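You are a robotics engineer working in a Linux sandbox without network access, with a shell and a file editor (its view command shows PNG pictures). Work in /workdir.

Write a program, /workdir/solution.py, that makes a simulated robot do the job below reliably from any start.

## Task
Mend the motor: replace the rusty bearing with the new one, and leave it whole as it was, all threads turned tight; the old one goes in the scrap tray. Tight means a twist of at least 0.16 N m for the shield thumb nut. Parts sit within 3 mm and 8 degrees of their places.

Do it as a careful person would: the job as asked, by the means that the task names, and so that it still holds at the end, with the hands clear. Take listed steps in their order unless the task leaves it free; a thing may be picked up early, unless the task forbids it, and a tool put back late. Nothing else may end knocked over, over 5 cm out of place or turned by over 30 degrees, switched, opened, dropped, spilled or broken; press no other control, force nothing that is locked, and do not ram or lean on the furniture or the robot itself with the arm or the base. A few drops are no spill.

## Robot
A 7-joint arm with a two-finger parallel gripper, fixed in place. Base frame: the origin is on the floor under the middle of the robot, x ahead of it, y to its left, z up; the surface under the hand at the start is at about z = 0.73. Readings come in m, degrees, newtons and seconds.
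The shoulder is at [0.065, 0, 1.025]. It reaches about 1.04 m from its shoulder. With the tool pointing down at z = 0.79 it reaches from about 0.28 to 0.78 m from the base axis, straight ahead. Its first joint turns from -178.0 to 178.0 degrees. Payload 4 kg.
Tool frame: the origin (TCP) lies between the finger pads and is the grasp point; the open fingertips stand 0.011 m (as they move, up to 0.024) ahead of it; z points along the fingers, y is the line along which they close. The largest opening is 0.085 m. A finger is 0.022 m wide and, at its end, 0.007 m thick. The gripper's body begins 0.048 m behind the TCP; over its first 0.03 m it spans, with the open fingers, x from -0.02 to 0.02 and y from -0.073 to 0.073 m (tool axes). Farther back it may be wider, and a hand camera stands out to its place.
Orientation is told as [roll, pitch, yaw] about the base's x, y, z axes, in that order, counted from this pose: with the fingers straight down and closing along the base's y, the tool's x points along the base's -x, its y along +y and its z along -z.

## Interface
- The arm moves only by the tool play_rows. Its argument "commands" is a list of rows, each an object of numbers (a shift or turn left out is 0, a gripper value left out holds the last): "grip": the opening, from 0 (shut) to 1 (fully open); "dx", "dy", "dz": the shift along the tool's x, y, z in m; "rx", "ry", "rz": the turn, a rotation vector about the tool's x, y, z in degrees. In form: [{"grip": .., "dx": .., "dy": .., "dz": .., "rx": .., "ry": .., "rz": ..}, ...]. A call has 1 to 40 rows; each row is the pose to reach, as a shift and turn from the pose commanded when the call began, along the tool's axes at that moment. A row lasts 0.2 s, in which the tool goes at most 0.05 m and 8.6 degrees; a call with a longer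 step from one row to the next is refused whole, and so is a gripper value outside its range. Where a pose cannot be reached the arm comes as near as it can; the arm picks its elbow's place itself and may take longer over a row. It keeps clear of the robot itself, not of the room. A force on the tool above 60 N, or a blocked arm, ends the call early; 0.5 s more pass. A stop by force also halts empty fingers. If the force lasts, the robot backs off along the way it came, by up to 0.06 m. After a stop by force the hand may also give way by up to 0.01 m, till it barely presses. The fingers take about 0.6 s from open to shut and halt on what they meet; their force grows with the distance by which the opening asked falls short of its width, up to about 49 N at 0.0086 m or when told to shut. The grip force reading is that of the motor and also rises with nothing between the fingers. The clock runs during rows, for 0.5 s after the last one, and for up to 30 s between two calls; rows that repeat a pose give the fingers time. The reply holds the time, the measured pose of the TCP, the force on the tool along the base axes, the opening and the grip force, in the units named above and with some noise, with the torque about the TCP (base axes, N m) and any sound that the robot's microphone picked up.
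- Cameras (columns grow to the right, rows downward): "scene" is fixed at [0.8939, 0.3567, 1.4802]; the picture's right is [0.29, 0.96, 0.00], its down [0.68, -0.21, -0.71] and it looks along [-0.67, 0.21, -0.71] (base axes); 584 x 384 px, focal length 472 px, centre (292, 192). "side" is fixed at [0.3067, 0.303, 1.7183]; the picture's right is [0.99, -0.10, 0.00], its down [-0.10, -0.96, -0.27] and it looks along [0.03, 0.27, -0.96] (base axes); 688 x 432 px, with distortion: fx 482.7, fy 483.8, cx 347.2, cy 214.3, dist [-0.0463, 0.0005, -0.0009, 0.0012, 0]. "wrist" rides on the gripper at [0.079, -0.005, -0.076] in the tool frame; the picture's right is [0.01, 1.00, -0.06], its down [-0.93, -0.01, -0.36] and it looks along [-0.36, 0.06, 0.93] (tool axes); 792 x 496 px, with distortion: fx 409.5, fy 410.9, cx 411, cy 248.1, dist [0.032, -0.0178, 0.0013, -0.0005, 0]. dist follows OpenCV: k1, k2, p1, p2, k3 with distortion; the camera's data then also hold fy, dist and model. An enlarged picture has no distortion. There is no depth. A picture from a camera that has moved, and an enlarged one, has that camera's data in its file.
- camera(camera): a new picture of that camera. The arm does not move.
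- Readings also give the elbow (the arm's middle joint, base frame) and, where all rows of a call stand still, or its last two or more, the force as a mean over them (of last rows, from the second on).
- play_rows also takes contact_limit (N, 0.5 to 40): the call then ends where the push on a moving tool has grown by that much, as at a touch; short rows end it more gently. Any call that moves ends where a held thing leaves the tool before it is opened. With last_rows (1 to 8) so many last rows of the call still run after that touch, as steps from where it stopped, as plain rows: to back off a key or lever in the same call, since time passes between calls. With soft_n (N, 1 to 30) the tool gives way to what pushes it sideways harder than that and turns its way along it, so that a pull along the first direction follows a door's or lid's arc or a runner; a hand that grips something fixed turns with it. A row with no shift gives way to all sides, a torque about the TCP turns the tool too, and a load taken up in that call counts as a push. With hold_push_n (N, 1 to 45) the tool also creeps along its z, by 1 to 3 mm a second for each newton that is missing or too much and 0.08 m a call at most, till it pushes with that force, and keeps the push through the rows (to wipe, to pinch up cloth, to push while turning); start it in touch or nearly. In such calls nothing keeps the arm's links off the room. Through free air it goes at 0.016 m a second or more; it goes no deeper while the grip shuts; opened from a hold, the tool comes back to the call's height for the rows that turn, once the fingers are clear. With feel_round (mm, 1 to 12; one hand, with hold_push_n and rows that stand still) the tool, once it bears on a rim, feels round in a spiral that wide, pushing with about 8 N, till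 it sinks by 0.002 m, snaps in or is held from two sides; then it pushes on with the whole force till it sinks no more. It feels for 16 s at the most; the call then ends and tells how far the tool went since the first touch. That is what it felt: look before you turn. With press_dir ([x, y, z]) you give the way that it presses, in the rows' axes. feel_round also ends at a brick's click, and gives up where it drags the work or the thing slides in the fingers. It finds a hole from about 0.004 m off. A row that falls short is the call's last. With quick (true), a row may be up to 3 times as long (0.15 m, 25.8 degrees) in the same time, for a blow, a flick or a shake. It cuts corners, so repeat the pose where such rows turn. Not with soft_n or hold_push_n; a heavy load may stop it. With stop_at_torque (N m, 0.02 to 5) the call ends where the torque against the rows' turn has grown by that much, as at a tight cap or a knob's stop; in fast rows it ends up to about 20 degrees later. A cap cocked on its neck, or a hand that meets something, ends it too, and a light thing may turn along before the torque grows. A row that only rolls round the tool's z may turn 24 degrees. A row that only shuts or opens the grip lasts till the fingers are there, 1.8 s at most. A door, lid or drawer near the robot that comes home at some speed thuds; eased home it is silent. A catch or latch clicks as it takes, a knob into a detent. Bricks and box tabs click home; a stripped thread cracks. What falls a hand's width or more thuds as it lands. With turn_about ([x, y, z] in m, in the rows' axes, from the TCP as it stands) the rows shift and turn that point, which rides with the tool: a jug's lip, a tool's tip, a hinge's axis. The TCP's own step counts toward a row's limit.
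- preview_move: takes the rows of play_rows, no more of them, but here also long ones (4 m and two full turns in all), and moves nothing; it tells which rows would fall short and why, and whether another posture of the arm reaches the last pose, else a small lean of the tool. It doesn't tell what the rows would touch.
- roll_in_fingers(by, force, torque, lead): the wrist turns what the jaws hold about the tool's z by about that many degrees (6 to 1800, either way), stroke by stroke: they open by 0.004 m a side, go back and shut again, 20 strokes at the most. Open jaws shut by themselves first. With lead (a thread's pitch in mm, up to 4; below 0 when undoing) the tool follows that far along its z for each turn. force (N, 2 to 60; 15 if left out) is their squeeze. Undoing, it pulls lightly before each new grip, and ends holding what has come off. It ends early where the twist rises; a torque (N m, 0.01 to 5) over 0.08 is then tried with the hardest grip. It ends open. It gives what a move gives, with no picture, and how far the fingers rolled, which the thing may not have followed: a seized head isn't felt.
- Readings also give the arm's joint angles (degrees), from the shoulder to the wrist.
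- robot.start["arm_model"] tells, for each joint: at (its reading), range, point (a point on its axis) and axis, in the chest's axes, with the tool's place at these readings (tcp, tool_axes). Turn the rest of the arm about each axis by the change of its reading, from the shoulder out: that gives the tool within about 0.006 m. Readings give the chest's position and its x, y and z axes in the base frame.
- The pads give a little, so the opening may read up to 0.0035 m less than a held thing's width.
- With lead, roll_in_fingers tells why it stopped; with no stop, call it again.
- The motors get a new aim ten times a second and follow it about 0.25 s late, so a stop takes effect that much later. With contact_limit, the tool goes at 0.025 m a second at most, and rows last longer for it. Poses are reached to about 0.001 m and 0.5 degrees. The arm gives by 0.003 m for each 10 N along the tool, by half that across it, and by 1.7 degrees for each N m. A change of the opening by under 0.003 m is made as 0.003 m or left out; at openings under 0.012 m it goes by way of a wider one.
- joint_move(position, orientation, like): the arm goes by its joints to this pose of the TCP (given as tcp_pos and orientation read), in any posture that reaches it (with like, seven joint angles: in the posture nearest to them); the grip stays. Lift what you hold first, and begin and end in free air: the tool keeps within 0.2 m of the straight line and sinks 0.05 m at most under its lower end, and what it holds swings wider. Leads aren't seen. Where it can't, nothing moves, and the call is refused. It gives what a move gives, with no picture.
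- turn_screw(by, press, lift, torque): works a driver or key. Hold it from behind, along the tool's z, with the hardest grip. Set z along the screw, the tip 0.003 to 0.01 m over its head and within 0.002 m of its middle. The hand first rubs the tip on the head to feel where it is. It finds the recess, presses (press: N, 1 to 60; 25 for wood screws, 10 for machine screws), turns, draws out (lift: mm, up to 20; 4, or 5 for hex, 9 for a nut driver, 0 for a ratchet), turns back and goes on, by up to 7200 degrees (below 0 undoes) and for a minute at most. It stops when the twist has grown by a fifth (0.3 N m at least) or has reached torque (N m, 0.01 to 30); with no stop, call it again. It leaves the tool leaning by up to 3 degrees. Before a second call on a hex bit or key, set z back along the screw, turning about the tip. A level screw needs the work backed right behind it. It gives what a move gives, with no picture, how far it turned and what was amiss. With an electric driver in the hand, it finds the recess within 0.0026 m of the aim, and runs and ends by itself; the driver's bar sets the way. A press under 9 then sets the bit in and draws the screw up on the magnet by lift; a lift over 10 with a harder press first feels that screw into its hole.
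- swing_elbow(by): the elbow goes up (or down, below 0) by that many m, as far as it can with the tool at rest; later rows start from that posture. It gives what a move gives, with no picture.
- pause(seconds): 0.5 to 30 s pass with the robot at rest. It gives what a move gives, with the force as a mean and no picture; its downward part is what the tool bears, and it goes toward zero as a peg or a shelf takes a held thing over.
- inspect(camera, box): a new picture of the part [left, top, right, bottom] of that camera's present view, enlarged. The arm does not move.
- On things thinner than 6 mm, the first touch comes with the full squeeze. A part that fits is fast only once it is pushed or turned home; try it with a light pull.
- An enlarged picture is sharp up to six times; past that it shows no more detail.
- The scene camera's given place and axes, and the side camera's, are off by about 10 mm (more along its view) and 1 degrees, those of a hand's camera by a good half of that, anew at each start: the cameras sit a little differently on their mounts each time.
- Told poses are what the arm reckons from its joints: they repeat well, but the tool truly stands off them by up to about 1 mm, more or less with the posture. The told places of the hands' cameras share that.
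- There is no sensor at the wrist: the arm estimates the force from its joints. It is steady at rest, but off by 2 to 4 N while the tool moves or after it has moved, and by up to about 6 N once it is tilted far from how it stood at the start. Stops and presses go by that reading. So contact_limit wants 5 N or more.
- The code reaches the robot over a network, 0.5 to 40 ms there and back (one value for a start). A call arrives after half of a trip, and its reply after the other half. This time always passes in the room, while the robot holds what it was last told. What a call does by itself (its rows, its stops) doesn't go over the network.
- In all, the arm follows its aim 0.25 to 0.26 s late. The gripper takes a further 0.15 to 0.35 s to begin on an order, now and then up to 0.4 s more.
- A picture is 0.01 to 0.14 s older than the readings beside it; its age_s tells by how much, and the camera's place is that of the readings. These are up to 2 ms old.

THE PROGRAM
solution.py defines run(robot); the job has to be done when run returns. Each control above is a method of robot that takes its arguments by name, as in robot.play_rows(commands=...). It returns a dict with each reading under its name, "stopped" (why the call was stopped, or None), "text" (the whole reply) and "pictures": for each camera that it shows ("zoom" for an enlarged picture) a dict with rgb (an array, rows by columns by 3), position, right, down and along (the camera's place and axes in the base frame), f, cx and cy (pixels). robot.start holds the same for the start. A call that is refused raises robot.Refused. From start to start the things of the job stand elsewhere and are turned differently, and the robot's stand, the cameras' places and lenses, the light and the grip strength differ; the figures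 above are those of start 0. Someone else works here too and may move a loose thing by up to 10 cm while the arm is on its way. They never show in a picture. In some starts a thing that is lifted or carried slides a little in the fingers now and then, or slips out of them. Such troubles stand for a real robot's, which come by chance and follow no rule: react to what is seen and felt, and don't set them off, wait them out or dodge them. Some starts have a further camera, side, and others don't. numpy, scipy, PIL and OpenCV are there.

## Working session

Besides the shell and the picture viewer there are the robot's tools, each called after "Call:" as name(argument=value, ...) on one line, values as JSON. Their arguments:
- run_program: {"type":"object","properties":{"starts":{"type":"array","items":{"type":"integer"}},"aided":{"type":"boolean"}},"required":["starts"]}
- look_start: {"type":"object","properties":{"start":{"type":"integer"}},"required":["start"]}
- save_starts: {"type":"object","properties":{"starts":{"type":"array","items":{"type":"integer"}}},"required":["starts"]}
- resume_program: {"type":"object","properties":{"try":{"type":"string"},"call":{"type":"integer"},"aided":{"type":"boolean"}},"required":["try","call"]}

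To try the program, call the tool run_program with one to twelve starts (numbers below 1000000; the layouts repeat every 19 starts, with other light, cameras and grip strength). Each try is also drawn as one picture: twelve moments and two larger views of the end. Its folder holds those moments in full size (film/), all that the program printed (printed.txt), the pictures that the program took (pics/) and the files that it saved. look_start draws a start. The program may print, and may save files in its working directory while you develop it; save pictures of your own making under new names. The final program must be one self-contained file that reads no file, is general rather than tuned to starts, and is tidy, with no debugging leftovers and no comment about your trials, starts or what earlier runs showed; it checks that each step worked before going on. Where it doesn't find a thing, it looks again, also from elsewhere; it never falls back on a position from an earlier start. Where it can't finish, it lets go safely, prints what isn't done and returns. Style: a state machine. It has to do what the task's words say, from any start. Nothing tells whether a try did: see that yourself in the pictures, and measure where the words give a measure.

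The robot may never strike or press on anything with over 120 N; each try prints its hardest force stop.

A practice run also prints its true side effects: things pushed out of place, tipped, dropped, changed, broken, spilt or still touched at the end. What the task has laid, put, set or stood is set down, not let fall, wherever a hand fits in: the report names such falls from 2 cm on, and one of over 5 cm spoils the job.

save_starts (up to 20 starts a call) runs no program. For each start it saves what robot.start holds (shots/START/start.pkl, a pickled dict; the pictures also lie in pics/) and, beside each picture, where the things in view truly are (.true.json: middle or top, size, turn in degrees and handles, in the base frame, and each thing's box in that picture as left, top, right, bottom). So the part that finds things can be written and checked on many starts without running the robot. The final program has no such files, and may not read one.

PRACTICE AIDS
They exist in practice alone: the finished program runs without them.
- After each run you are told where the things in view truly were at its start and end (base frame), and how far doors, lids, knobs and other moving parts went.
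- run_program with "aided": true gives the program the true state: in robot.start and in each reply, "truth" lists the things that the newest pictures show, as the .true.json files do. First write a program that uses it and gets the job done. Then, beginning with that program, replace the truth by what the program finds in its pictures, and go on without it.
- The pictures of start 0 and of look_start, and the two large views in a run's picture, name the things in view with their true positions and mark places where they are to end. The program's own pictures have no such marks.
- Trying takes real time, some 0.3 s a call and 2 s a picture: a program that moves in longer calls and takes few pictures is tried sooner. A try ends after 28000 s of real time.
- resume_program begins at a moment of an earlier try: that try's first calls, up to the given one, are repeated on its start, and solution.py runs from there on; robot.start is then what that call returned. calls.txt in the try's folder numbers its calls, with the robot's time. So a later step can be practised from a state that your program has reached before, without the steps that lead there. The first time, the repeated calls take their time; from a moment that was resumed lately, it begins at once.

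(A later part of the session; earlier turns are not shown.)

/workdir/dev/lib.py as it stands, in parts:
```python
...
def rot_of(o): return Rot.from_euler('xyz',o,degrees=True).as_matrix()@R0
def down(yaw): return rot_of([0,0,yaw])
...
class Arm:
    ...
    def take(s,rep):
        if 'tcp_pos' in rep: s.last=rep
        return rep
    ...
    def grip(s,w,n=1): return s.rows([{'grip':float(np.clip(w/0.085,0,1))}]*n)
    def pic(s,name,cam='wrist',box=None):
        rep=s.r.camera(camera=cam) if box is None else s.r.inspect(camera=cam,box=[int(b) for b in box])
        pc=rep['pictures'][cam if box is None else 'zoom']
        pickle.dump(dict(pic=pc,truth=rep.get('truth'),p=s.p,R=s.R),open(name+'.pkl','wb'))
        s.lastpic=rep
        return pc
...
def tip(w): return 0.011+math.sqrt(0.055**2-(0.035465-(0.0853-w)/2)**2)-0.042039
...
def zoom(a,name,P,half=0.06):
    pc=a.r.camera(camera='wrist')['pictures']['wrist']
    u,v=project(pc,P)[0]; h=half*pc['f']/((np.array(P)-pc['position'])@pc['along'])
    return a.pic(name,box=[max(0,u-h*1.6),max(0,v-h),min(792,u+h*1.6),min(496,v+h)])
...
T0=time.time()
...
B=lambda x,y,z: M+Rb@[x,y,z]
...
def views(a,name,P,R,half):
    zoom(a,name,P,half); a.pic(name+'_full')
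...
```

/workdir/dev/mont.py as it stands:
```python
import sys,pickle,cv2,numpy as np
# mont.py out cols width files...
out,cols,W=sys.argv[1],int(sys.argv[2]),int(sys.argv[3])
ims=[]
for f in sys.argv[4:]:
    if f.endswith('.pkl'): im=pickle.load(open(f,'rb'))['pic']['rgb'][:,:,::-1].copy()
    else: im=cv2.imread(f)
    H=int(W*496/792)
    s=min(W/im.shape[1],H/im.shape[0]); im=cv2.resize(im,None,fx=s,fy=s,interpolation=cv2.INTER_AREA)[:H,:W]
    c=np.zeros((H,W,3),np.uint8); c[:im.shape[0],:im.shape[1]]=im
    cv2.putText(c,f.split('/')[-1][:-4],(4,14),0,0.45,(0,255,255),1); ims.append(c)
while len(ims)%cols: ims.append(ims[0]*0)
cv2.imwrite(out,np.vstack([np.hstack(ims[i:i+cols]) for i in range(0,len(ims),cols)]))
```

```bash
cd /workdir/runs/006_start0; cat printed.txt | sed -e 's/stopped in row.*/STOP/' -e "s/None \[.*mean.*//" -e 's/None \[\]//' -e 's/, /,/g' -e 's/ j7 [-0-9.]*//' | grep -v "^\[{" | head -112 | cut -c1-135; grep -o "{'name': 'rusty[^}]*}" printed.txt
```

```text
roll t 364.2 p [0.3113,0.5936,0.8392] o [0.7,-0.6,61.0] F [-0.1,-1.0,0.1] T [0.14,-0.03,0.03] w 0.0205 48.4 it has come off its thread 
jm 377.5 [-0.1  0.1  0. ] [0.1,0.0,-170.9] [54.5,40.6,-10.9,75.4,7.9,64.9,-57.1]
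put t 381.2 p [0.3318,0.482,0.7692] o [-0.2,0.1,-170.4] F [-0.5,-0.7,2.1] T [0.08,-0.1,0.08] w 0.0205 48.6 STOP
   err [-0.8 -0.3 -0.3] [0.1,-0.1,-170.4]
   err [-0.  -0.5 -0.2] [0.1,-0.1,-171.0]
   err [0.6 0.1 0.5] [-0.4,0.2,-171.0]
   err [-0.6  0.3 -0.3] [0.1,-0.1,-170.4]
 t 390.5 p [0.1961,0.577,0.8311] o [0.0,0.2,114.1] F [-0.1,-0.4,1.8] T [0.05,-0.06,0.03] w 0.0324 0.1 
turned t 468.7 p [0.198,0.5765,0.8371] o [-0.1,-0.4,-101.3] F [-1.9,-1.6,2.0] T [0.2,-0.21,-0.01] w 0.0205 19.4 
pull t 469.4 p [0.1978,0.5768,0.839] o [-0.1,-0.4,-101.4] F [-1.4,-1.2,-0.3] T [0.17,-0.24,-0.08] w 0.0205 19.3 
strokes 14
    307 [([0.198,0.576,0.817],-24.0,1),([0.332,0.482,0.75],-125.0,0)] 308
 t 471.4 p [0.1976,0.5764,0.8699] o [-0.1,-0.4,-101.4] F [-0.3,-0.3,-0.2] T [0.1,0.1,-0.19] w 0.0205 18.9 
put t 477.8 p [0.213,0.4618,0.7718] o [0.0,0.0,-171.0] F [-0.2,0.0,1.7] T [0.06,-0.03,0.1] w 0.0205 19.4 STOP
   err [-0.9  0.2  0.1] [0.0,0.0,-170.4]
   err [-0.1  0.1 -0. ] [0.1,0.0,-170.9]
   err [ 0.6 -0.1 -0.5] [0.0,0.0,-170.9]
   err [-0.6  0.2 -0.2] [0.1,-0.1,-170.4]
shield t 488.5 p [0.2535,0.5854,0.8261] o [0.1,0.0,-170.4] F [0.3,-0.7,2.2] T [0.24,0.03,0.09] w 0.0413 48.7 
pull t 490.2 p [0.2538,0.5851,0.8382] o [0.1,0.0,-170.4] F [0.7,-0.5,-1.3] T [0.13,0.07,-0.1] w 0.0413 48.9 
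pull t 493.8 p [0.2535,0.5854,0.9133] o [0.1,0.0,-170.4] F [1.6,-0.4,-1.9] T [0.07,0.22,-0.21] w 0.0413 49.0 
put t 499.4 p [0.083,0.4511,0.7721] o [0.0,0.0,-171.0] F [-0.2,-2.6,1.6] T [0.4,-0.03,0.03] w 0.0413 48.6 STOP
    381 [([0.254,0.585,0.805],9.0,0)] 382
   err [-0.8  0.9  0.2] [0.0,-0.1,-170.5]
   err [ 0.1 -0.7 -0.5] [0.1,-0.2,-170.5]
   err [0.2 0.2 0.4] [0.1,-0.2,-171.0]
   err [ 0.1 -0.4 -0. ] [-0.2,0.0,-170.6]
at old t 513.1 p [0.2542,0.5857,0.8242] o [-0.1,-0.1,-170.6] F [-0.5,-1.1,1.4] T [0.26,-0.05,0.11] w 0.0429 0.1 
old t 514.3 p [0.2537,0.5853,0.8254] o [0.0,-0.1,-170.6] F [-0.2,-1.4,0.8] T [0.34,-0.01,0.03] w 0.0308 48.8 
pull t 515.2 p [0.2537,0.5853,0.8254] o [0.0,-0.1,-170.6] F [-0.1,-1.2,-1.6] T [0.35,-0.02,0.03] w 0.0308 48.8 
pull t 516.1 p [0.2537,0.5852,0.8254] o [0.0,-0.1,-170.6] F [0.0,-0.8,-6.9] T [0.4,-0.01,0.03] w 0.0308 48.8 
pull t 517.0 p [0.2537,0.5852,0.8254] o [0.0,-0.1,-170.6] F [0.0,-0.6,-12.3] T [0.41,-0.01,0.03] w 0.0308 48.5 
pull t 517.9 p [0.2539,0.5852,0.8259] o [0.1,-0.2,-170.6] F [0.3,-0.8,-14.4] T [0.41,-0.02,0.02] w 0.0308 48.7 
pull t 518.8 p [0.2537,0.585,0.8278] o [0.0,-0.2,-170.6] F [0.9,-0.4,-15.4] T [0.46,-0.01,0.0] w 0.0308 48.4 
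pull t 519.8 p [0.2537,0.5849,0.8298] o [0.0,-0.2,-170.6] F [0.5,-0.5,-15.8] T [0.45,-0.09,-0.01] w 0.0308 48.5 
pull t 522.8 p [0.2537,0.5853,0.8976] o [-0.1,-0.1,-170.6] F [-0.8,-1.5,-0.5] T [0.19,-0.09,0.05] w 0.0308 49.0 
put t 529.4 p [0.5339,0.5315,0.7714] o [0.0,0.1,-170.6] F [-2.4,-1.2,1.2] T [0.16,-0.37,0.07] w 0.0308 49.1 STOP
   err [1.  0.8 0.7] [0.0,0.1,-170.6]
   err [ 0.1 -0.6 -0.4] [0.0,0.1,-171.1]
   err [-1.2 -0.3  0.1] [0.0,0.0,-170.6]
   err [ 0.6  0.5 -0.1] [0.0,0.0,-170.6]
new t 542.1 p [0.4186,0.5123,0.7675] o [0.0,0.1,-170.6] F [0.3,-0.8,1.2] T [0.18,0.02,0.03] w 0.0308 48.8 
   err [-0.3 -0.4 -0.2] [-0.1,0.0,-170.8]
   err [-0.6  0.4  0.5] [0.0,0.2,-170.7]
   err [ 1.  -0.1 -0.3] [0.1,0.1,-170.7]
   err [-0.3  0.3  0.4] [-0.2,-0.3,-170.7]
insert t 550.0 p [0.2548,0.5853,0.8838] o [-0.1,-0.2,-170.7] F [0.8,-1.8,1.3] T [0.25,-0.1,0.11] w 0.0308 48.3 STOP
    454 [([0.254,0.585,0.863],9.0,0)] 455
push t 551.0 p [0.2547,0.5853,0.8837] o [-0.1,-0.2,-170.8] F [1.1,-2.8,3.9] T [0.23,-0.13,0.11] w 0.0308 48.8 
push t 551.9 p [0.2547,0.5853,0.8837] o [-0.2,-0.1,-170.8] F [0.8,-3.7,6.7] T [0.19,-0.12,0.11] w 0.0308 47.9 
push t 552.8 p [0.2547,0.5853,0.8837] o [-0.2,-0.1,-170.8] F [0.6,-4.7,9.4] T [0.17,-0.12,0.1] w 0.0308 48.7 
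push t 553.8 p [0.2549,0.5854,0.8822] o [-0.2,0.0,-170.8] F [1.1,-4.9,10.3] T [0.21,-0.07,0.1] w 0.0308 48.8 
    462 [([0.254,0.585,0.862],9.0,0)] 463
    470 [([0.254,0.585,0.862],9.0,0)] 471
   err [-0.5 -0.4 -1. ] [0.4,0.2,-170.7]
   err [-0.1 -0.9  0.5] [0.2,-0.3,-170.2]
   err [0.7 1.1 0.5] [-0.3,-0.1,-170.7]
   err [-0.1 -0.5 -0.7] [0.4,0.2,-170.8]
shield t 563.8 p [0.0826,0.4506,0.7718] o [0.0,0.3,-170.8] F [-0.3,1.2,0.1] T [-0.17,0.07,0.04] w 0.0413 48.8 
   err [0.3 0.4 0.3] [-0.1,0.3,-170.8]
   err [-0.1 -0.4 -0.3] [0.1,-0.5,-170.2]
   err [-0.5 -0.5  0.6] [-0.1,0.2,-170.8]
   err [0.1 0.2 0. ] [0.0,0.1,-170.7]
insert t 571.5 p [0.254,0.5855,0.8816] o [-0.1,0.2,-170.8] F [-1.4,-1.0,1.7] T [0.16,-0.02,0.09] w 0.0413 48.4 STOP
    499 [([0.255,0.586,0.862],9.0,0)] 500
push t 572.5 p [0.254,0.5856,0.8815] o [0.0,0.2,-170.7] F [-1.9,-3.6,5.0] T [0.11,-0.03,0.1] w 0.0413 48.5 
push t 573.4 p [0.2539,0.5856,0.8814] o [-0.1,0.3,-170.8] F [-1.7,-2.6,7.4] T [0.09,-0.05,0.09] w 0.0413 48.4 
    517 [([0.255,0.586,0.862],9.0,0)] 518
   err [-0.6  0.9 -0.1] [0.0,-0.3,-170.7]
   err [ 0.5 -0.8  1. ] [0.2,0.2,-170.7]
   err [ 0.  -0.  -0.7] [0.2,0.2,-170.7]
   err [-0.2  0.7 -0.1] [-0.5,-0.1,-170.7]
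    522 [([0.212,0.462,0.75],-94.0,0),([0.332,0.482,0.75],-125.0,0)] 522
nut t 582.7 p [0.2133,0.4628,0.7727] o [-0.5,0.0,-170.7] F [1.2,0.0,1.5] T [0.02,0.24,0.06] w 0.0205 49.1 
   err [ 1.  -0.6  1.1] [0.0,-0.1,-170.6]
   err [-0.1  0.4 -0.7] [0.2,0.4,-171.1]
   err [-0.6 -0.1  0.2] [0.0,-0.1,-170.6]
   err [-0.2  0.4  0.1] [-0.1,-0.1,-170.6]
insert t 590.2 p [0.198,0.5763,0.838] o [0.0,-0.1,-170.6] F [1.5,-0.9,1.1] T [0.2,0.17,0.09] w 0.0205 48.6 STOP
    542 [([0.197,0.576,0.815],-94.0,0),([0.332,0.482,0.75],-125.0,0)] 543
 t 591.6 p [0.1925,0.5729,0.8449] o [1.1,2.0,-111.9] F [-10.1,-14.4,11.3] T [1.05,-1.31,-1.09] w 0.0208 48.9 
    548 [([0.198,0.583,0.822],-98.0,8),([0.332,0.482,0.75],-125.0,0)] 548
stroke t 594.5 p [0.1842,0.5781,0.8364] o [0.2,-0.5,130.8] F [-0.5,0.2,-0.6] T [0.13,0.13,0.16] w 0.0151 0.1 STOP
    566 [([0.203,0.588,0.815],-149.0,0),([0.332,0.482,0.75],-125.0,0)] 567
stroke t 599.6 p [0.1834,0.5784,0.8385] o [0.2,-1.1,130.4] F [-3.0,-2.8,1.9] T [-0.09,0.04,-0.09] w 0.0157 0.0 
    579 [([0.202,0.593,0.815],-58.0,0),([0.332,0.482,0.75],-125.0,0)] 580
stroke t 605.7 p [0.183,0.5783,0.838] o [0.2,-0.8,130.0] F [-3.2,-2.1,0.9] T [-0.35,-0.09,-0.02] w 0.0159 0.1 
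    591 [([0.202,0.593,0.815],30.0,0),([0.332,0.482,0.75],-125.0,0)] 592
stroke t 610.9 p [0.1783,0.583,0.8398] o [0.1,-1.4,130.6] F [-6.8,1.4,3.0] T [0.16,0.12,0.08] w 0.0159 0.1 
    607 [([0.202,0.593,0.815],9.0,0),([0.332,0.482,0.75],-125.0,0)] 608
stroke t 616.9 p [0.1818,0.5781,0.8372] o [0.1,-0.9,130.2] F [-4.3,-3.6,1.8] T [0.08,0.03,-0.02] w 0.0165 0.1 
    619 [([0.202,0.593,0.815],92.0,0),([0.332,0.482,0.75],-125.0,0)] 620
stroke t 622.8 p [0.1813,0.5782,0.8367] o [0.5,-1.1,130.2] F [-5.5,-4.9,1.2] T [0.24,-0.13,-0.05] w 0.0165 0.0 
    633 [([0.202,0.593,0.815],153.0,0),([0.332,0.482,0.75],-125.0,0)] 634
stroke t 628.8 p [0.1826,0.579,0.8375] o [0.1,-0.9,130.3] F [-2.5,-2.0,1.5] T [-0.1,0.22,-0.16] w 0.0165 0.0 
    646 [([0.202,0.593,0.815],-160.0,0),([0.332,0.482,0.75],-125.0,0)] 647
stroke t 635.1 p [0.1824,0.5781,0.8366] o [0.1,-0.8,130.2] F [-5.0,-5.2,1.9] T [0.09,-0.08,-0.11] w 0.0165 0.1 
    658 [([0.202,0.593,0.815],-77.0,1),([0.332,0.482,0.75],-125.0,0)] 659
stroke t 641.0 p [0.1773,0.5818,0.8347] o [0.5,-1.3,130.6] F [-6.8,1.6,-2.4] T [0.1,0.12,0.15] w 0.0151 0.1 
    674 [([0.205,0.591,0.815],-152.0,0),([0.332,0.482,0.75],-125.0,0)] 675
stroke t 646.9 p [0.1821,0.5783,0.8357] o [0.3,-0.9,130.1] F [-5.9,-4.3,3.4] T [0.12,-0.34,-0.14] w 0.0157 0.2 
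    687 [([0.205,0.591,0.815],-143.0,0),([0.332,0.482,0.75],-125.0,0)] 688
stroke t 653.1 p [0.1825,0.5787,0.836] o [0.4,-1.0,130.2] F [-4.6,-3.6,1.6] T [-0.08,-0.17,-0.09] w 0.0159 0.0 
    700 [([0.205,0.591,0.815],-144.0,0),([0.332,0.482,0.75],-125.0,0)] 701
stroke t 659.0 p [0.1824,0.5782,0.8349] o [0.5,-0.9,130.2] F [-5.0,-4.3,2.8] T [0.07,-0.09,-0.09] w 0.0159 0.1 
    713 [([0.205,0.591,0.815],-143.0,0),([0.332,0.482,0.75],-125.0,0)] 713
stroke t 665.3 p [0.1812,0.5793,0.8359] o [0.2,-1.1,130.3] F [-5.9,-2.8,1.2] T [-0.06,-0.15,0.07] w 0.0159 0.0 
    726 [([0.205,0.591,0.815],-161.0,0),([0.332,0.482,0.75],-125.0,0)] 726
stroke t 671.4 p [0.1817,0.5793,0.8354] o [0.2,-1.1,130.5] F [-6.0,-2.5,2.3] T [0.0,-0.25,-0.06] w 0.0159 0.1 
    737 [([0.205,0.591,0.815],-149.0,0),([0.332,0.482,0.75],-125.0,0)] 738
stroke t 677.2 p [0.1807,0.5786,0.8353] o [0.2,-1.1,130.3] F [-5.8,-3.0,1.3] T [0.15,-0.11,-0.01] w 0.0165 0.1 
    750 [([0.205,0.591,0.815],-179.0,0),([0.332,0.482,0.75],-125.0,0)] 751
{'name': 'rusty bearing', 'centre': [0.254, 0.585, 0.805], 'size': [0.031, 0.031, 0.01], 'yaw': 9.0, 'tilt': 0, 'foot_top_z': [0.8, 0.809]}
```

```bash
cd /workdir/runs/006_start0; python3 ../../dev/mont.py /tmp/m.png 3 600 old.pkl oldz.pkl oldside.pkl oldheld.pkl tray2.pkl new.pkl bare.pkl newheld.pkl newon.pkl shieldheld_full.pkl shielddown.pkl nutdown.pkl; grep -n "" calls.txt | awk '$2>540 && $2<556' | cut -d: -f2 | tr '\n' ';'
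```

```text
227 540.3 s play_rows;228 541.0 s play_rows;229 542.1 s play_rows;230 543.5 s play_rows;231 545.0 s play_rows;232 545.0 s camera;233 545.0 s inspect;234 545.1 s camera;235 546.0 s play_rows;236 546.7 s play_rows;237 547.5 s play_rows;238 548.2 s play_rows;239 550.0 s play_rows;240 550.1 s camera;241 551.0 s play_rows;242 551.9 s play_rows;243 552.8 s play_rows;244 553.8 s play_rows;245 553.8 s camera;246 554.5 s play_rows;247 555.6 s play_rows;
```

View /tmp/m.png

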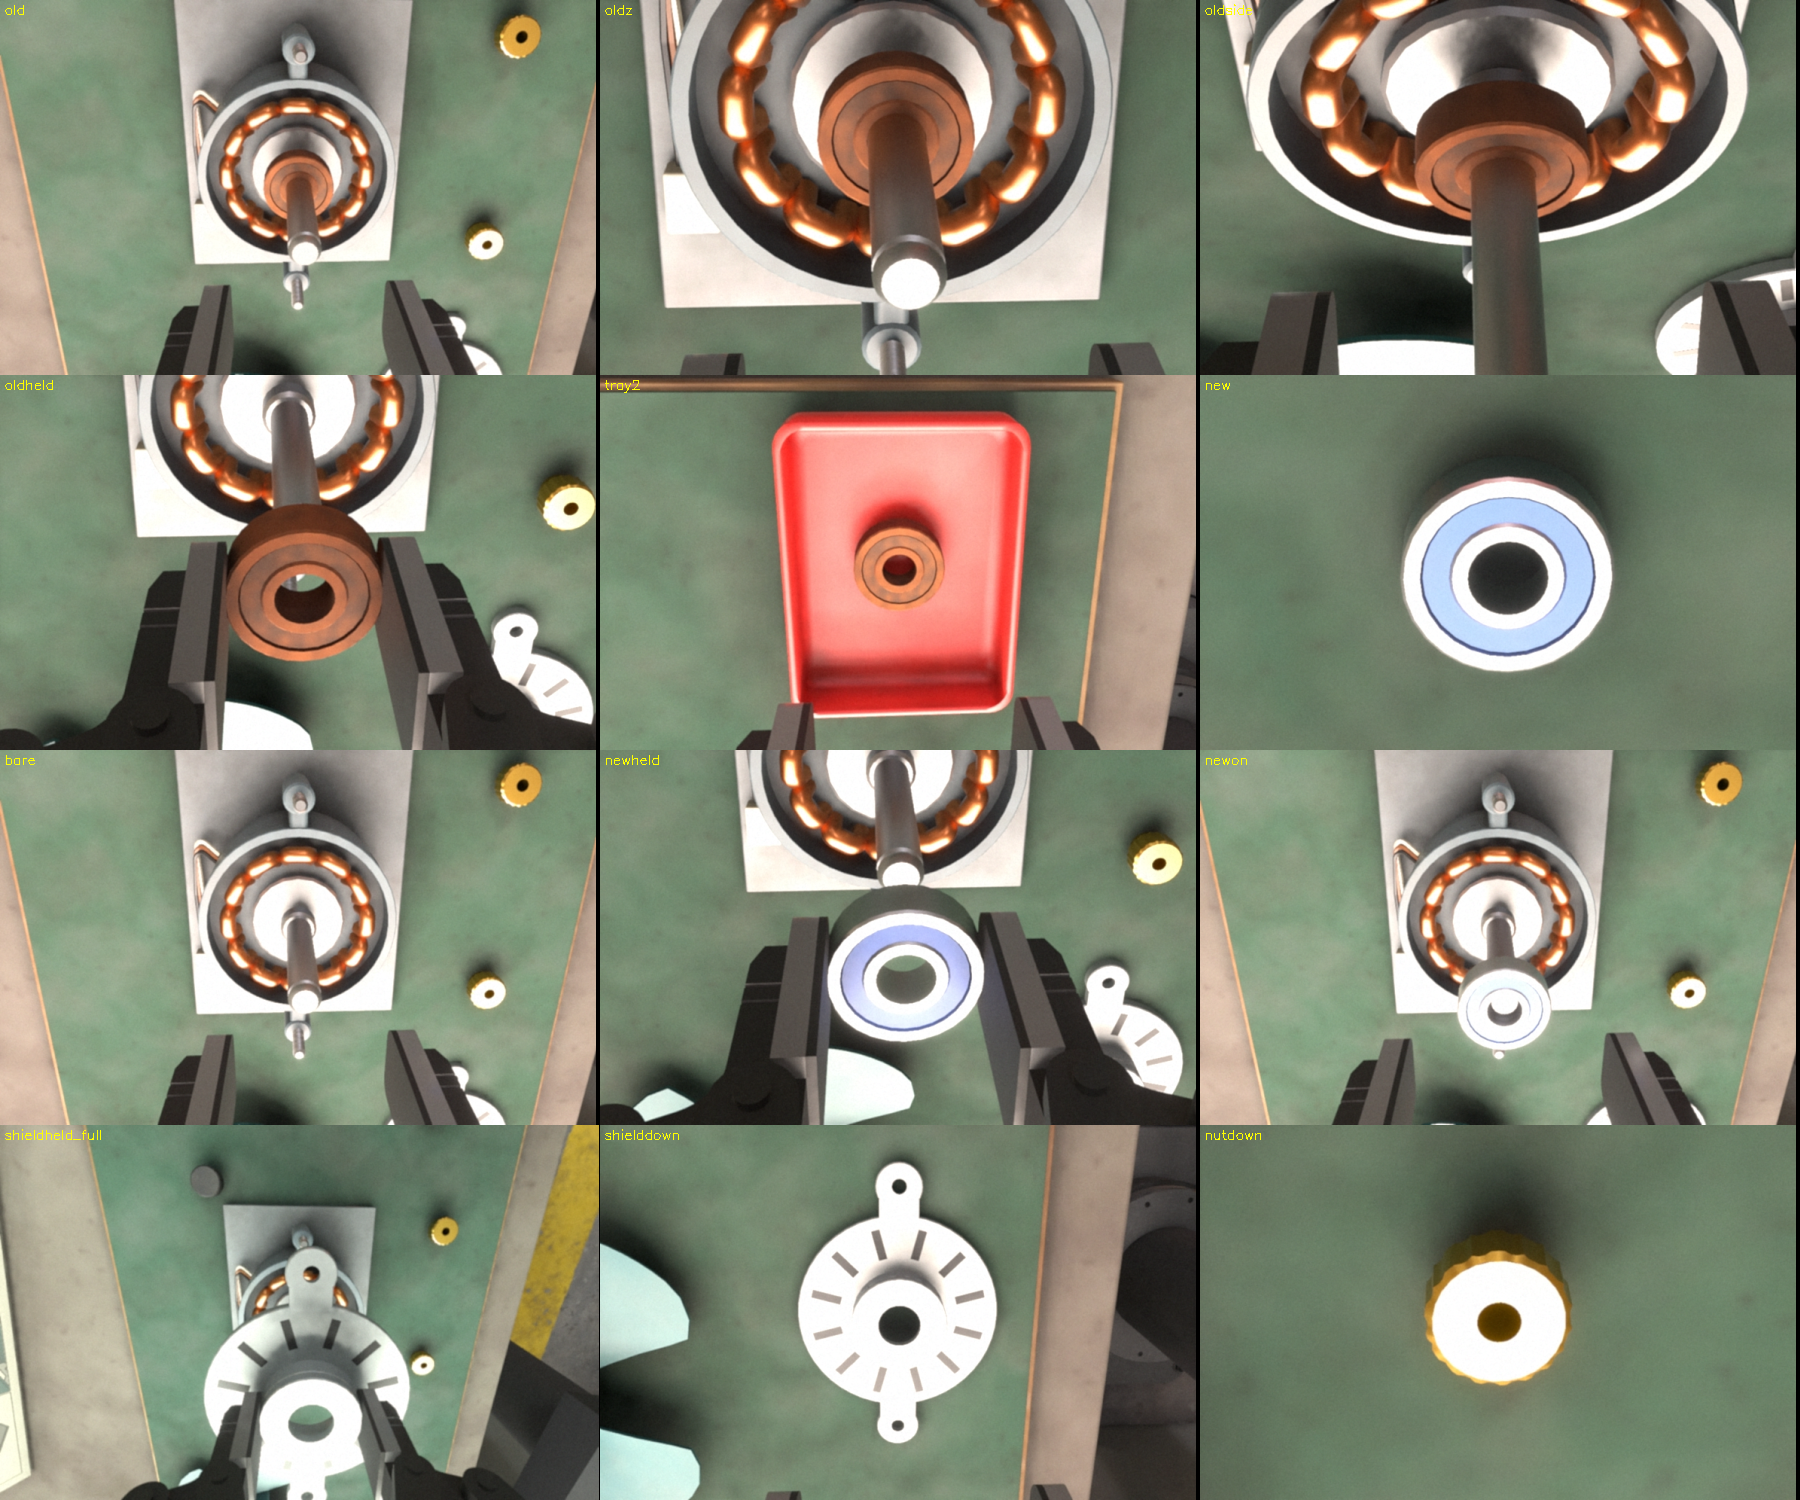

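```bash
cd /workdir
cat >> dev/lib.py <<'EOF'
class Arm2(Arm):
    def __init__(s,robot):
        super().__init__(robot); s.pc=s.p; s.Rc=s.R; s.var=np.ones(6)
    def play(s,poses,free=False,**k):
        rows=[]
        for p,R,g in poses:
            row=dict(zip(('dx','dy','dz','rx','ry','rz'),map(float,np.r_[s.Rc.T@(p-s.pc),Rot.from_matrix(s.Rc.T@R).as_rotvec(degrees=True)])))
            if g is not None: row['grip']=float(np.clip(g/0.085,0,1))
            rows.append(row)
        rep=s.rows(rows,**k)
        p,R,_=poses[-1]
        if rep['stopped']:
            d=p-s.pc
            if "row's line" in rep['stopped'] and np.linalg.norm(d)>1e-3: s.pc=s.pc+d*((s.p-s.pc)@d)/(d@d); s.var[2]+=0.5
            else: s.pc=s.p; s.Rc=s.R; s.var[:]=5
        else:
            s.pc,s.Rc=p,R
            if free:
                e=np.r_[s.p-s.pc,Rot.from_matrix(s.R@s.Rc.T).as_rotvec()]
                print('     e',np.round(e[:3]*1000,1),np.round(np.degrees(e[3:]),1))
                K=s.var/(s.var+1); s.var=s.var*(1-K)+0.003; e*=K
                s.pc=s.pc+e[:3]; s.Rc=Rot.from_rotvec(e[3:]).as_matrix()@s.Rc
        return rep
    def move(s,p,R=None,step=0.04,grip=None,hold=0,free=True,**k):
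        R=s.Rc if R is None else R; d=np.array(p)-s.pc; rv=Rot.from_matrix(R@s.Rc.T).as_rotvec()
        n=min(40-hold,max(1,math.ceil(np.linalg.norm(d)/step),math.ceil(np.degrees(np.linalg.norm(rv))/8)))
        return s.play([(s.pc+d*i/n,Rot.from_rotvec(rv*i/n).as_matrix()@s.Rc,grip) for i in list(range(1,n+1))+[n]*hold],free,**k)
    def dz(s,d,step=0.002,**k): return s.move(s.pc+[0,0,d],step=step,free=False,**k)
    def roll(s,deg,dz=0,grip=None,n=None,**k):
        n=n or math.ceil(abs(deg)/24)
        return s.play(([(s.pc,s.Rc,grip)] if grip is not None else [])+[(s.pc+s.Rc[:,2]*dz*i/n,s.Rc@Rot.from_euler('z',deg*i/n,degrees=True).as_matrix(),None) for i in range(1,n+1)],**k)
    def show(s,tag=''):
        l=s.last; f=lambda v:','.join(str(x) for x in v)
        print(tag,l['t'],'p',f(l['tcp_pos']),'zc %.4f'%s.pc[2],'o',f(l['orientation']),'F',f(l['contact_force']),'Tz',l['wrist_torque'][2],'w',l['gripper_width'],l['grip_force'],(l['stopped'] or '')[:70].replace('the force on the tool changed by as much as was asked','F'),l.get('heard',''),l.get('fingers rolled',''))
def tr(a,name):
    print('   ',[(t['centre'],t['yaw'],t['tilt']) for t in a.r.camera(camera='wrist')['truth'] if t['name']==name][:2])
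EOF
cat dev/lib.py > solution.py; cat >> solution.py <<'EOF'
def run(robot):
    a=Arm2(robot); print(round(time.time()-T0))
    R=down(psi-180)
    for z in (0.17,0.19,0.16,0.18,0.124*s+0.004+tip(0.03)): a.move(B(0,0,z),R)
    a.dz(-0.02,contact_limit=8); a.show('touch')
    for i in range(22):
        z0=a.p[2]; a.dz(-0.004,hold=1); a.show('push')
        if a.last['contact_force'][2]>32 or a.p[2]-a.pc[2]>0.018: break
    tr(a,'new bearing')
    if a.p[2]>0.83: return
    a.dz(a.p[2]-a.pc[2]); a.show()
    a.grip(0.045); a.move(B(0,0,0.17),R,grip=0.052); views(a,'newon',B(0,0,0.07),R,0.075); tr(a,'new bearing')
    Psh=B(-0.19,-0.105,0.0301)
    a.move(Psh+[0,0,0.14],R); a.move(Psh+[0,0,0.02],R);a.move(Psh,R,step=0.005); a.grip(0); a.show('shield')
    a.move(Psh+[0,0,0.14],R); a.move(B(0,0,0.17),R)
    a.move(B(0,0,0.124*s+0.012+tip(0.04)),R)
    a.dz(-0.085,step=0.005,contact_limit=8); a.show('insert'); tr(a,'motor end shield')
    for i in range(8):
        a.dz(-0.003,hold=1); a.show('push')
        if a.last['contact_force'][2]>12: break
    tr(a,'motor end shield'); a.pic('shieldin')
    if a.p[2]>0.829: return
    a.dz(a.p[2]-a.pc[2])
    a.grip(0.052); a.move(B(0,0,0.17),R); views(a,'shieldon2',B(0,0,0.07),R,0.075)
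    for sg in (-1,1):
        a.move(B(sg*0.06,-0.115,0.17),R,grip=0.034)
        a.move(B(sg*0.06,-0.115,0.05),R); a.move(B(sg*0.06,-0.115,0.007+tip(0.021)),R,step=0.005); a.grip(0.016); a.show('nut')
        a.move(B(sg*0.06,-0.115,0.125),R); a.move(B(sg*0.06*s,0,0.125),R); views(a,f'nutover{sg}',a.p+[0.0,0,-0.035],R,0.035)
        a.move(B(sg*0.06*s,0,0.074*s+0.007+tip(0.021)),down(psi-180+72))
        a.dz(-0.015,0.001,contact_limit=6); a.show('insert'); tr(a,'shield thumb nut')
        a.dz(-0.0015); a.show()
        for i in range(19):
            a.roll(144,0.0004,grip=0.016,**({'stop_at_torque':0.2} if sg>0 else {})); a.show('stroke')
            if i<2 or i>13: tr(a,'shield thumb nut')
            if a.last['gripper_width']<0.019 or np.hypot(*a.last['contact_force'][:2])>9: return
            if a.last['stopped']: break
            a.roll(-144,grip=0.028)
        a.grip(0.028); a.move(np.r_[B(sg*0.06*s,0,0)[:2],a.p[2]],R)
        for tq in ((0.22,) if sg<0 else (0.22,0.35,0.5,0.8,1.5)):
            a.take(robot.roll_in_fingers(by=180,force=20,torque=tq,lead=1.0)); a.show(f'roll{tq}'); print(a.last['stopped']); tr(a,'shield thumb nut')
        a.pc=a.p;a.Rc=a.R;a.var[:]=2
        a.dz(0.08,0.02)
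EOF
```

```text
(no output)
```

Call:
resume_program(try="006_start0", call=238, aided=true)

```text
start 0: the program ran to its end; ended at 577 s after 25 calls; force stops 0; side effects: motor body is still touched; motor bearing is still touched; motor cap was dropped, not set down; picture: runs/007_start0/film.png
truly, at the start (base frame, m): new bearing middle [0.418, 0.512, 0.747], turned 9.0 degrees; motor end shield middle [0.254, 0.585, 0.806], turned 9.0 degrees; motor fan middle [0.253, 0.592, 0.831], turned 9.0 degrees; shield thumb nut middle [0.197, 0.576, 0.81], turned 120.0 degrees; shield thumb nut middle [0.311, 0.595, 0.809], turned -115.0 degrees; shaft cap middle [0.254, 0.585, 0.859], turned 9.0 degrees; motor scrap top [0.533, 0.531, 0.746], turned 9.0 degrees; fan motor middle [0.254, 0.585, 0.802], turned 9.0 degrees; motor job board middle [0.256, 0.576, 0.736], turned 9.0 degrees
truly, at the end (base frame, m): new bearing middle [0.254, 0.585, 0.858], turned 9.0 degrees; motor end shield middle [0.084, 0.451, 0.752], turned 9.0 degrees; motor fan middle [0.028, 0.606, 0.763], turned 9.0 degrees; shield thumb nut middle [0.212, 0.462, 0.75], turned -94.0 degrees; shield thumb nut middle [0.332, 0.482, 0.75], turned -125.0 degrees; shaft cap middle [0.335, 0.668, 0.749], turned 8.0 degrees; rusty bearing middle [0.534, 0.532, 0.75], turned 9.0 degrees; motor scrap top [0.533, 0.531, 0.746], turned 9.0 degrees; fan motor middle [0.254, 0.586, 0.801], turned 9.0 degrees; motor job board middle [0.256, 0.576, 0.736], turned 9.0 degrees; scrap tray middle [0.533, 0.531, 0.752], turned 9.0 degrees; motor leaflet middle [0.227, 0.923, 0.863], turned -2.0 degrees
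424
     e [ 0.1 -0.5 -0.2] [-0.2 -0.  -0. ]
     e [ 0.1  0.2 -0.6] [-0.2 -0.  -0. ]
     e [-0.7  0.5  1. ] [-0.1 -0.1 -0. ]
     e [-0.1  0.1 -0.9] [-0.2 -0.  -0. ]
     e [-0.7  0.  -0.6] [-0.2 -0.1 -0. ]
touch 553.7 p 0.2546,0.5854,0.884 zc 0.8840 o 0.2,0.1,-170.8 F 0.7,-0.4,2.2 Tz 0.06 w 0.0308 48.8 stopped in row 7: the force on the tool changed by as much as was aske  
push 555.0 p 0.2545,0.5854,0.8839 zc 0.8800 o 0.2,0.2,-170.8 F 1.5,-2.9,8.0 Tz 0.08 w 0.0308 48.7   
push 556.4 p 0.2546,0.5857,0.8825 zc 0.8760 o -0.1,0.3,-170.8 F 1.6,-2.2,11.5 Tz 0.06 w 0.0308 48.7   
push 557.7 p 0.2546,0.5854,0.8815 zc 0.8720 o -0.1,0.4,-170.8 F 1.4,-3.5,15.9 Tz 0.1 w 0.0308 48.7   
push 559.0 p 0.2546,0.5854,0.8814 zc 0.8680 o -0.2,0.4,-170.8 F 1.0,-5.0,20.0 Tz 0.08 w 0.0308 49.0   
push 560.3 p 0.2547,0.5855,0.8789 zc 0.8640 o -0.2,0.4,-170.8 F 1.0,-6.2,23.0 Tz 0.09 w 0.0308 48.2   
push 561.6 p 0.2547,0.5855,0.874 zc 0.8600 o -0.2,0.4,-170.8 F 1.6,-5.9,21.9 Tz 0.12 w 0.0308 49.1   
push 562.9 p 0.2546,0.5856,0.8709 zc 0.8560 o -0.3,0.5,-170.8 F 1.5,-5.7,23.0 Tz 0.12 w 0.0305 48.7   
push 564.2 p 0.2549,0.5856,0.867 zc 0.8520 o -0.3,0.4,-170.8 F 1.5,-5.5,23.5 Tz 0.11 w 0.0305 48.4   
push 565.6 p 0.2547,0.5855,0.8627 zc 0.8480 o -0.3,0.4,-170.8 F 1.1,-6.2,22.9 Tz 0.1 w 0.0305 48.5   
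push 566.9 p 0.255,0.5856,0.859 zc 0.8440 o -0.4,0.4,-170.8 F 1.2,-6.8,23.1 Tz 0.07 w 0.0305 48.7   
push 568.2 p 0.2552,0.5859,0.8552 zc 0.8400 o -0.4,0.4,-170.8 F 1.0,-6.8,23.5 Tz 0.08 w 0.0305 48.4   
push 569.5 p 0.2554,0.5859,0.8503 zc 0.8360 o -0.4,0.4,-170.8 F 0.5,-7.0,23.2 Tz 0.06 w 0.03 48.8   
push 570.9 p 0.255,0.5856,0.8364 zc 0.8320 o -0.2,0.1,-170.8 F 1.9,-2.5,9.0 Tz 0.09 w 0.0292 42.1   
push 572.2 p 0.255,0.5857,0.8362 zc 0.8280 o -0.2,0.1,-170.8 F 2.0,-3.2,13.9 Tz 0.08 w 0.0292 41.5   
push 573.5 p 0.255,0.5857,0.836 zc 0.8240 o -0.3,0.2,-170.8 F 1.5,-5.7,19.7 Tz 0.1 w 0.0292 41.7   
push 574.8 p 0.2548,0.5857,0.8349 zc 0.8200 o -0.4,0.3,-170.8 F 0.8,-7.9,24.3 Tz 0.1 w 0.0289 42.3   
push 576.1 p 0.2553,0.5856,0.8311 zc 0.8160 o -0.4,0.4,-170.8 F -0.1,-8.0,24.1 Tz 0.16 w 0.0265 42.6   
push 577.4 p 0.2553,0.5857,0.831 zc 0.8120 o -0.4,0.4,-170.8 F -0.7,-9.8,29.7 Tz 0.17 w 0.0265 42.7   
    [([0.254, 0.585, 0.858], 9.0, 5)]
```

```bash
cd /workdir/runs/007_start0; head -c -2400 printed.txt | cut -c1-150
```

```text
(no output)
```

```bash
cd /workdir; cp solution.py dev/exp7.py; sed -i "s/^                print('     e'.*/                pass/" dev/lib.py
cat dev/lib.py > solution.py; cat >> solution.py <<'EOF'
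def wiggle(a,r,n=8):
    c=a.pc
    a.play([(c+r*np.array([math.cos(t),math.sin(t),0]),a.Rc,None) for t in np.arange(n+1)*2*math.pi/n]+[(c,a.Rc,None)])
def run(robot):
    a=Arm2(robot); print(round(time.time()-T0))
    R=down(psi-180)
    a.dz(0.03,0.03)
    a.take(robot.joint_move(position=list(B(0,0,0.17)),orientation=[0,0,psi-180],like=a.last['joint angles'])); a.pc=B(0,0,0.17); a.Rc=R; a.var[:]=0
    a.move(B(0.035,0,0.15),rot_of([0,-40,psi-180])); zoom(a,'tip',B(0,0,0.113),0.012)
    a.move(B(0,0,0.17),R)
    a.move(B(0,0,0.124*s+0.004+tip(0.03)),R)
    a.dz(-0.02,contact_limit=6); a.show('touch');tr(a,'new bearing')
    for r in (0.0005,0.001,0.001,0.0015,0.0015,0.002,0.002):
        a.dz(a.p[2]-a.pc[2]-0.004); a.show('pre')
        wiggle(a,r); a.show(f'wig{r}')
        if a.p[2]<0.872: break
    tr(a,'new bearing'); zoom(a,'stuck',a.p-[0,0,0.02],0.02)
    a.dz(-0.06,contact_limit=12); a.show('go'); tr(a,'new bearing')
    a.grip(0.04); tr(a,'new bearing'); a.dz(0.013); a.grip(0.017)
    a.dz(-0.07,contact_limit=6); a.show('touch'); tr(a,'new bearing')
    for i in range(22):
        z0=a.p[2]; a.dz(-0.004,hold=1); a.show('push')
        if a.last['contact_force'][2]>42: break
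    tr(a,'new bearing')
    a.dz(0.1,0.02); views(a,'newon',B(0,0,0.07),R,0.04); tr(a,'new bearing')
EOF
```

```text
(no output)
```

Call:
resume_program(try="006_start0", call=238, aided=true)

```text
start 0: the program ran to its end; ended at 600 s after 48 calls; force stops 0; side effects: motor cap was dropped, not set down; picture: runs/008_start0/film.png
truly, at the start (base frame, m): new bearing middle [0.418, 0.512, 0.747], turned 9.0 degrees; motor end shield middle [0.254, 0.585, 0.806], turned 9.0 degrees; motor fan middle [0.253, 0.592, 0.831], turned 9.0 degrees; shield thumb nut middle [0.197, 0.576, 0.81], turned 120.0 degrees; shield thumb nut middle [0.311, 0.595, 0.809], turned -115.0 degrees; shaft cap middle [0.254, 0.585, 0.859], turned 9.0 degrees; motor scrap top [0.533, 0.531, 0.746], turned 9.0 degrees; fan motor middle [0.254, 0.585, 0.802], turned 9.0 degrees; motor job board middle [0.256, 0.576, 0.736], turned 9.0 degrees
truly, at the end (base frame, m): new bearing middle [0.254, 0.585, 0.86], turned 9.0 degrees; motor end shield middle [0.084, 0.451, 0.752], turned 9.0 degrees; motor fan middle [0.028, 0.606, 0.763], turned 9.0 degrees; shield thumb nut middle [0.212, 0.462, 0.75], turned -94.0 degrees; shield thumb nut middle [0.332, 0.482, 0.75], turned -125.0 degrees; shaft cap middle [0.335, 0.668, 0.749], turned 8.0 degrees; rusty bearing middle [0.534, 0.532, 0.751], turned 9.0 degrees; motor scrap top [0.534, 0.531, 0.746], turned 9.0 degrees; fan motor middle [0.254, 0.585, 0.802], turned 9.0 degrees; motor job board middle [0.256, 0.576, 0.736], turned 9.0 degrees; scrap tray middle [0.534, 0.531, 0.753], turned 9.0 degrees; motor leaflet middle [0.227, 0.923, 0.863], turned -2.0 degrees
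 0.8818 o -0.4,8.3,-170.9 F -0.5,0.8,6.9 Tz 0.08 w 0.0308 48.9   
pre 564.0 p 0.2483,0.5838,0.8857 zc 0.8817 o -0.4,8.3,-170.9 F -0.7,0.7,6.9 Tz 0.08 w 0.0308 49.0   
wig0.001 566.5 p 0.2482,0.5838,0.8857 zc 0.8817 o -0.4,8.3,-170.9 F -1.6,0.2,6.9 Tz 0.07 w 0.0308 49.1   
pre 567.2 p 0.2482,0.5838,0.8856 zc 0.8817 o -0.4,8.3,-170.9 F -1.6,0.2,6.9 Tz 0.07 w 0.0308 48.7   
wig0.0015 569.7 p 0.2482,0.5838,0.8856 zc 0.8817 o -0.4,8.3,-170.9 F -1.0,0.7,6.4 Tz 0.07 w 0.0308 49.0   
pre 570.4 p 0.2482,0.5838,0.8856 zc 0.8816 o -0.4,8.3,-170.9 F -1.0,0.7,6.3 Tz 0.07 w 0.0308 48.6   
wig0.0015 572.9 p 0.2481,0.5838,0.8856 zc 0.8816 o -0.4,8.3,-170.9 F -1.0,0.8,6.5 Tz 0.04 w 0.0308 48.1   
pre 573.7 p 0.2481,0.5839,0.8856 zc 0.8816 o -0.4,8.3,-170.9 F -1.0,0.9,6.4 Tz 0.04 w 0.0308 49.0   
wig0.002 576.2 p 0.2507,0.5844,0.8835 zc 0.8816 o -0.5,8.4,-171.0 F 1.8,3.2,3.4 Tz 0.09 w 0.0308 48.9   
pre 577.1 p 0.2506,0.5844,0.8835 zc 0.8795 o -0.5,8.4,-171.0 F 1.7,2.2,6.4 Tz 0.08 w 0.0308 49.2   
wig0.002 579.6 p 0.2506,0.5844,0.8835 zc 0.8795 o -0.5,8.4,-171.0 F 1.4,2.9,6.7 Tz 0.07 w 0.0308 48.5   
    [([0.253, 0.585, 0.863], 9.0, 10)]
go 581.3 p 0.2512,0.5846,0.8809 zc 0.8809 o -0.5,8.6,-171.0 F 0.3,2.5,-2.6 Tz 0.04 w 0.0308 48.7 stopped in row 5: the force on the tool changed by as much as was aske  
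    [([0.254, 0.585, 0.861], 9.0, 11)]
    [([0.254, 0.585, 0.861], 9.0, 11)]
touch 587.6 p 0.2496,0.5843,0.89 zc 0.8900 o -0.5,8.6,-171.0 F -1.0,-1.4,1.2 Tz 0.01 w 0.0175 0.0 stopped in row 6: the force on the tool changed by as much as was aske  
    [([0.254, 0.585, 0.861], 9.0, 11)]
push 589.0 p 0.2496,0.5844,0.8898 zc 0.8860 o -0.6,8.8,-171.0 F -1.1,-2.7,6.8 Tz 0.0 w 0.0175 0.9   
push 590.3 p 0.2499,0.5845,0.8895 zc 0.8820 o -0.7,8.8,-171.0 F -2.1,-3.5,10.9 Tz 0.0 w 0.0175 0.3   
push 592.1 p 0.2497,0.585,0.889 zc 0.8780 o -0.9,9.0,-171.0 F -3.7,-5.6,16.8 Tz -0.04 w 0.0149 2.7   
push 593.4 p 0.2497,0.585,0.8889 zc 0.8740 o -0.9,9.1,-171.0 F -3.9,-7.5,22.4 Tz -0.04 w 0.0149 2.6   
push 594.7 p 0.2498,0.5852,0.8887 zc 0.8700 o -0.8,9.0,-171.0 F -5.7,-10.6,28.3 Tz -0.06 w 0.0149 4.3   
push 596.1 p 0.2498,0.5853,0.8886 zc 0.8660 o -0.8,9.0,-171.0 F -5.9,-12.3,34.2 Tz -0.08 w 0.0151 4.8   
push 597.4 p 0.2503,0.5857,0.8884 zc 0.8620 o -0.7,8.7,-171.0 F -7.1,-13.0,38.2 Tz -0.11 w 0.0151 5.4   
push 598.7 p 0.2504,0.5858,0.8882 zc 0.8580 o -0.8,8.7,-171.0 F -7.4,-14.8,43.7 Tz -0.11 w 0.0157 6.6   
    [([0.254, 0.585, 0.859], 9.0, 8)]
    [([0.254, 0.585, 0.86], 9.0, 8)]
```

```bash
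cd /workdir/runs/008_start0; head -c -2400 printed.txt | cut -c1-110; python3 ../../dev/mont.py /tmp/m.png 3 500 tip.pkl stuck.pkl newon.pkl
```

```text
0
touch 556.3 p 0.2472,0.5835,0.886 zc 0.8860 o -0.5,8.0,-170.8 F -1.5,-0.3,2.1 Tz 0.11 w 0.0308 49.3 stopped in
    [([0.249, 0.584, 0.865], 9.0, 8)]
pre 557.5 p 0.2471,0.5837,0.8858 zc 0.8820 o -0.6,8.1,-170.8 F -2.9,-1.3,7.6 Tz 0.1 w 0.0308 48.6   
wig0.0005 560.0 p 0.2475,0.584,0.8858 zc 0.8820 o -0.3,8.2,-170.8 F -2.7,-1.0,7.3 Tz 0.09 w 0.0308 48.7   
pre 560.7 p 0.2476,0.584,0.8858 zc 0.8818 o -0.3,8.2,-170.8 F -2.7,-1.0,7.3 Tz 0.09 w 0.0308 48.4   
wig0.001 563.2 p 0.2484,0.5839,0.8857 zc 0.8818 o -0.4,8.3,-170.9 F -0.5,0.8,6.9 Tz 0.08 w 0.0308 48.9   
pre 564.0 p 0.2483,0.5838,0.8857 z
```

View /tmp/m.png

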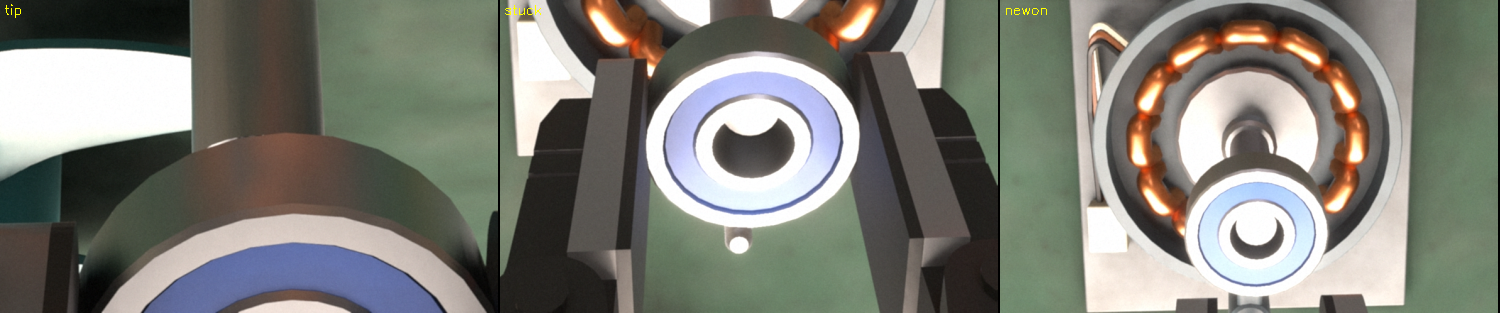

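```bash
cd /workdir; sed -i "/rot_of(\[0,-40/d" solution.py
```

```text
(no output)
```

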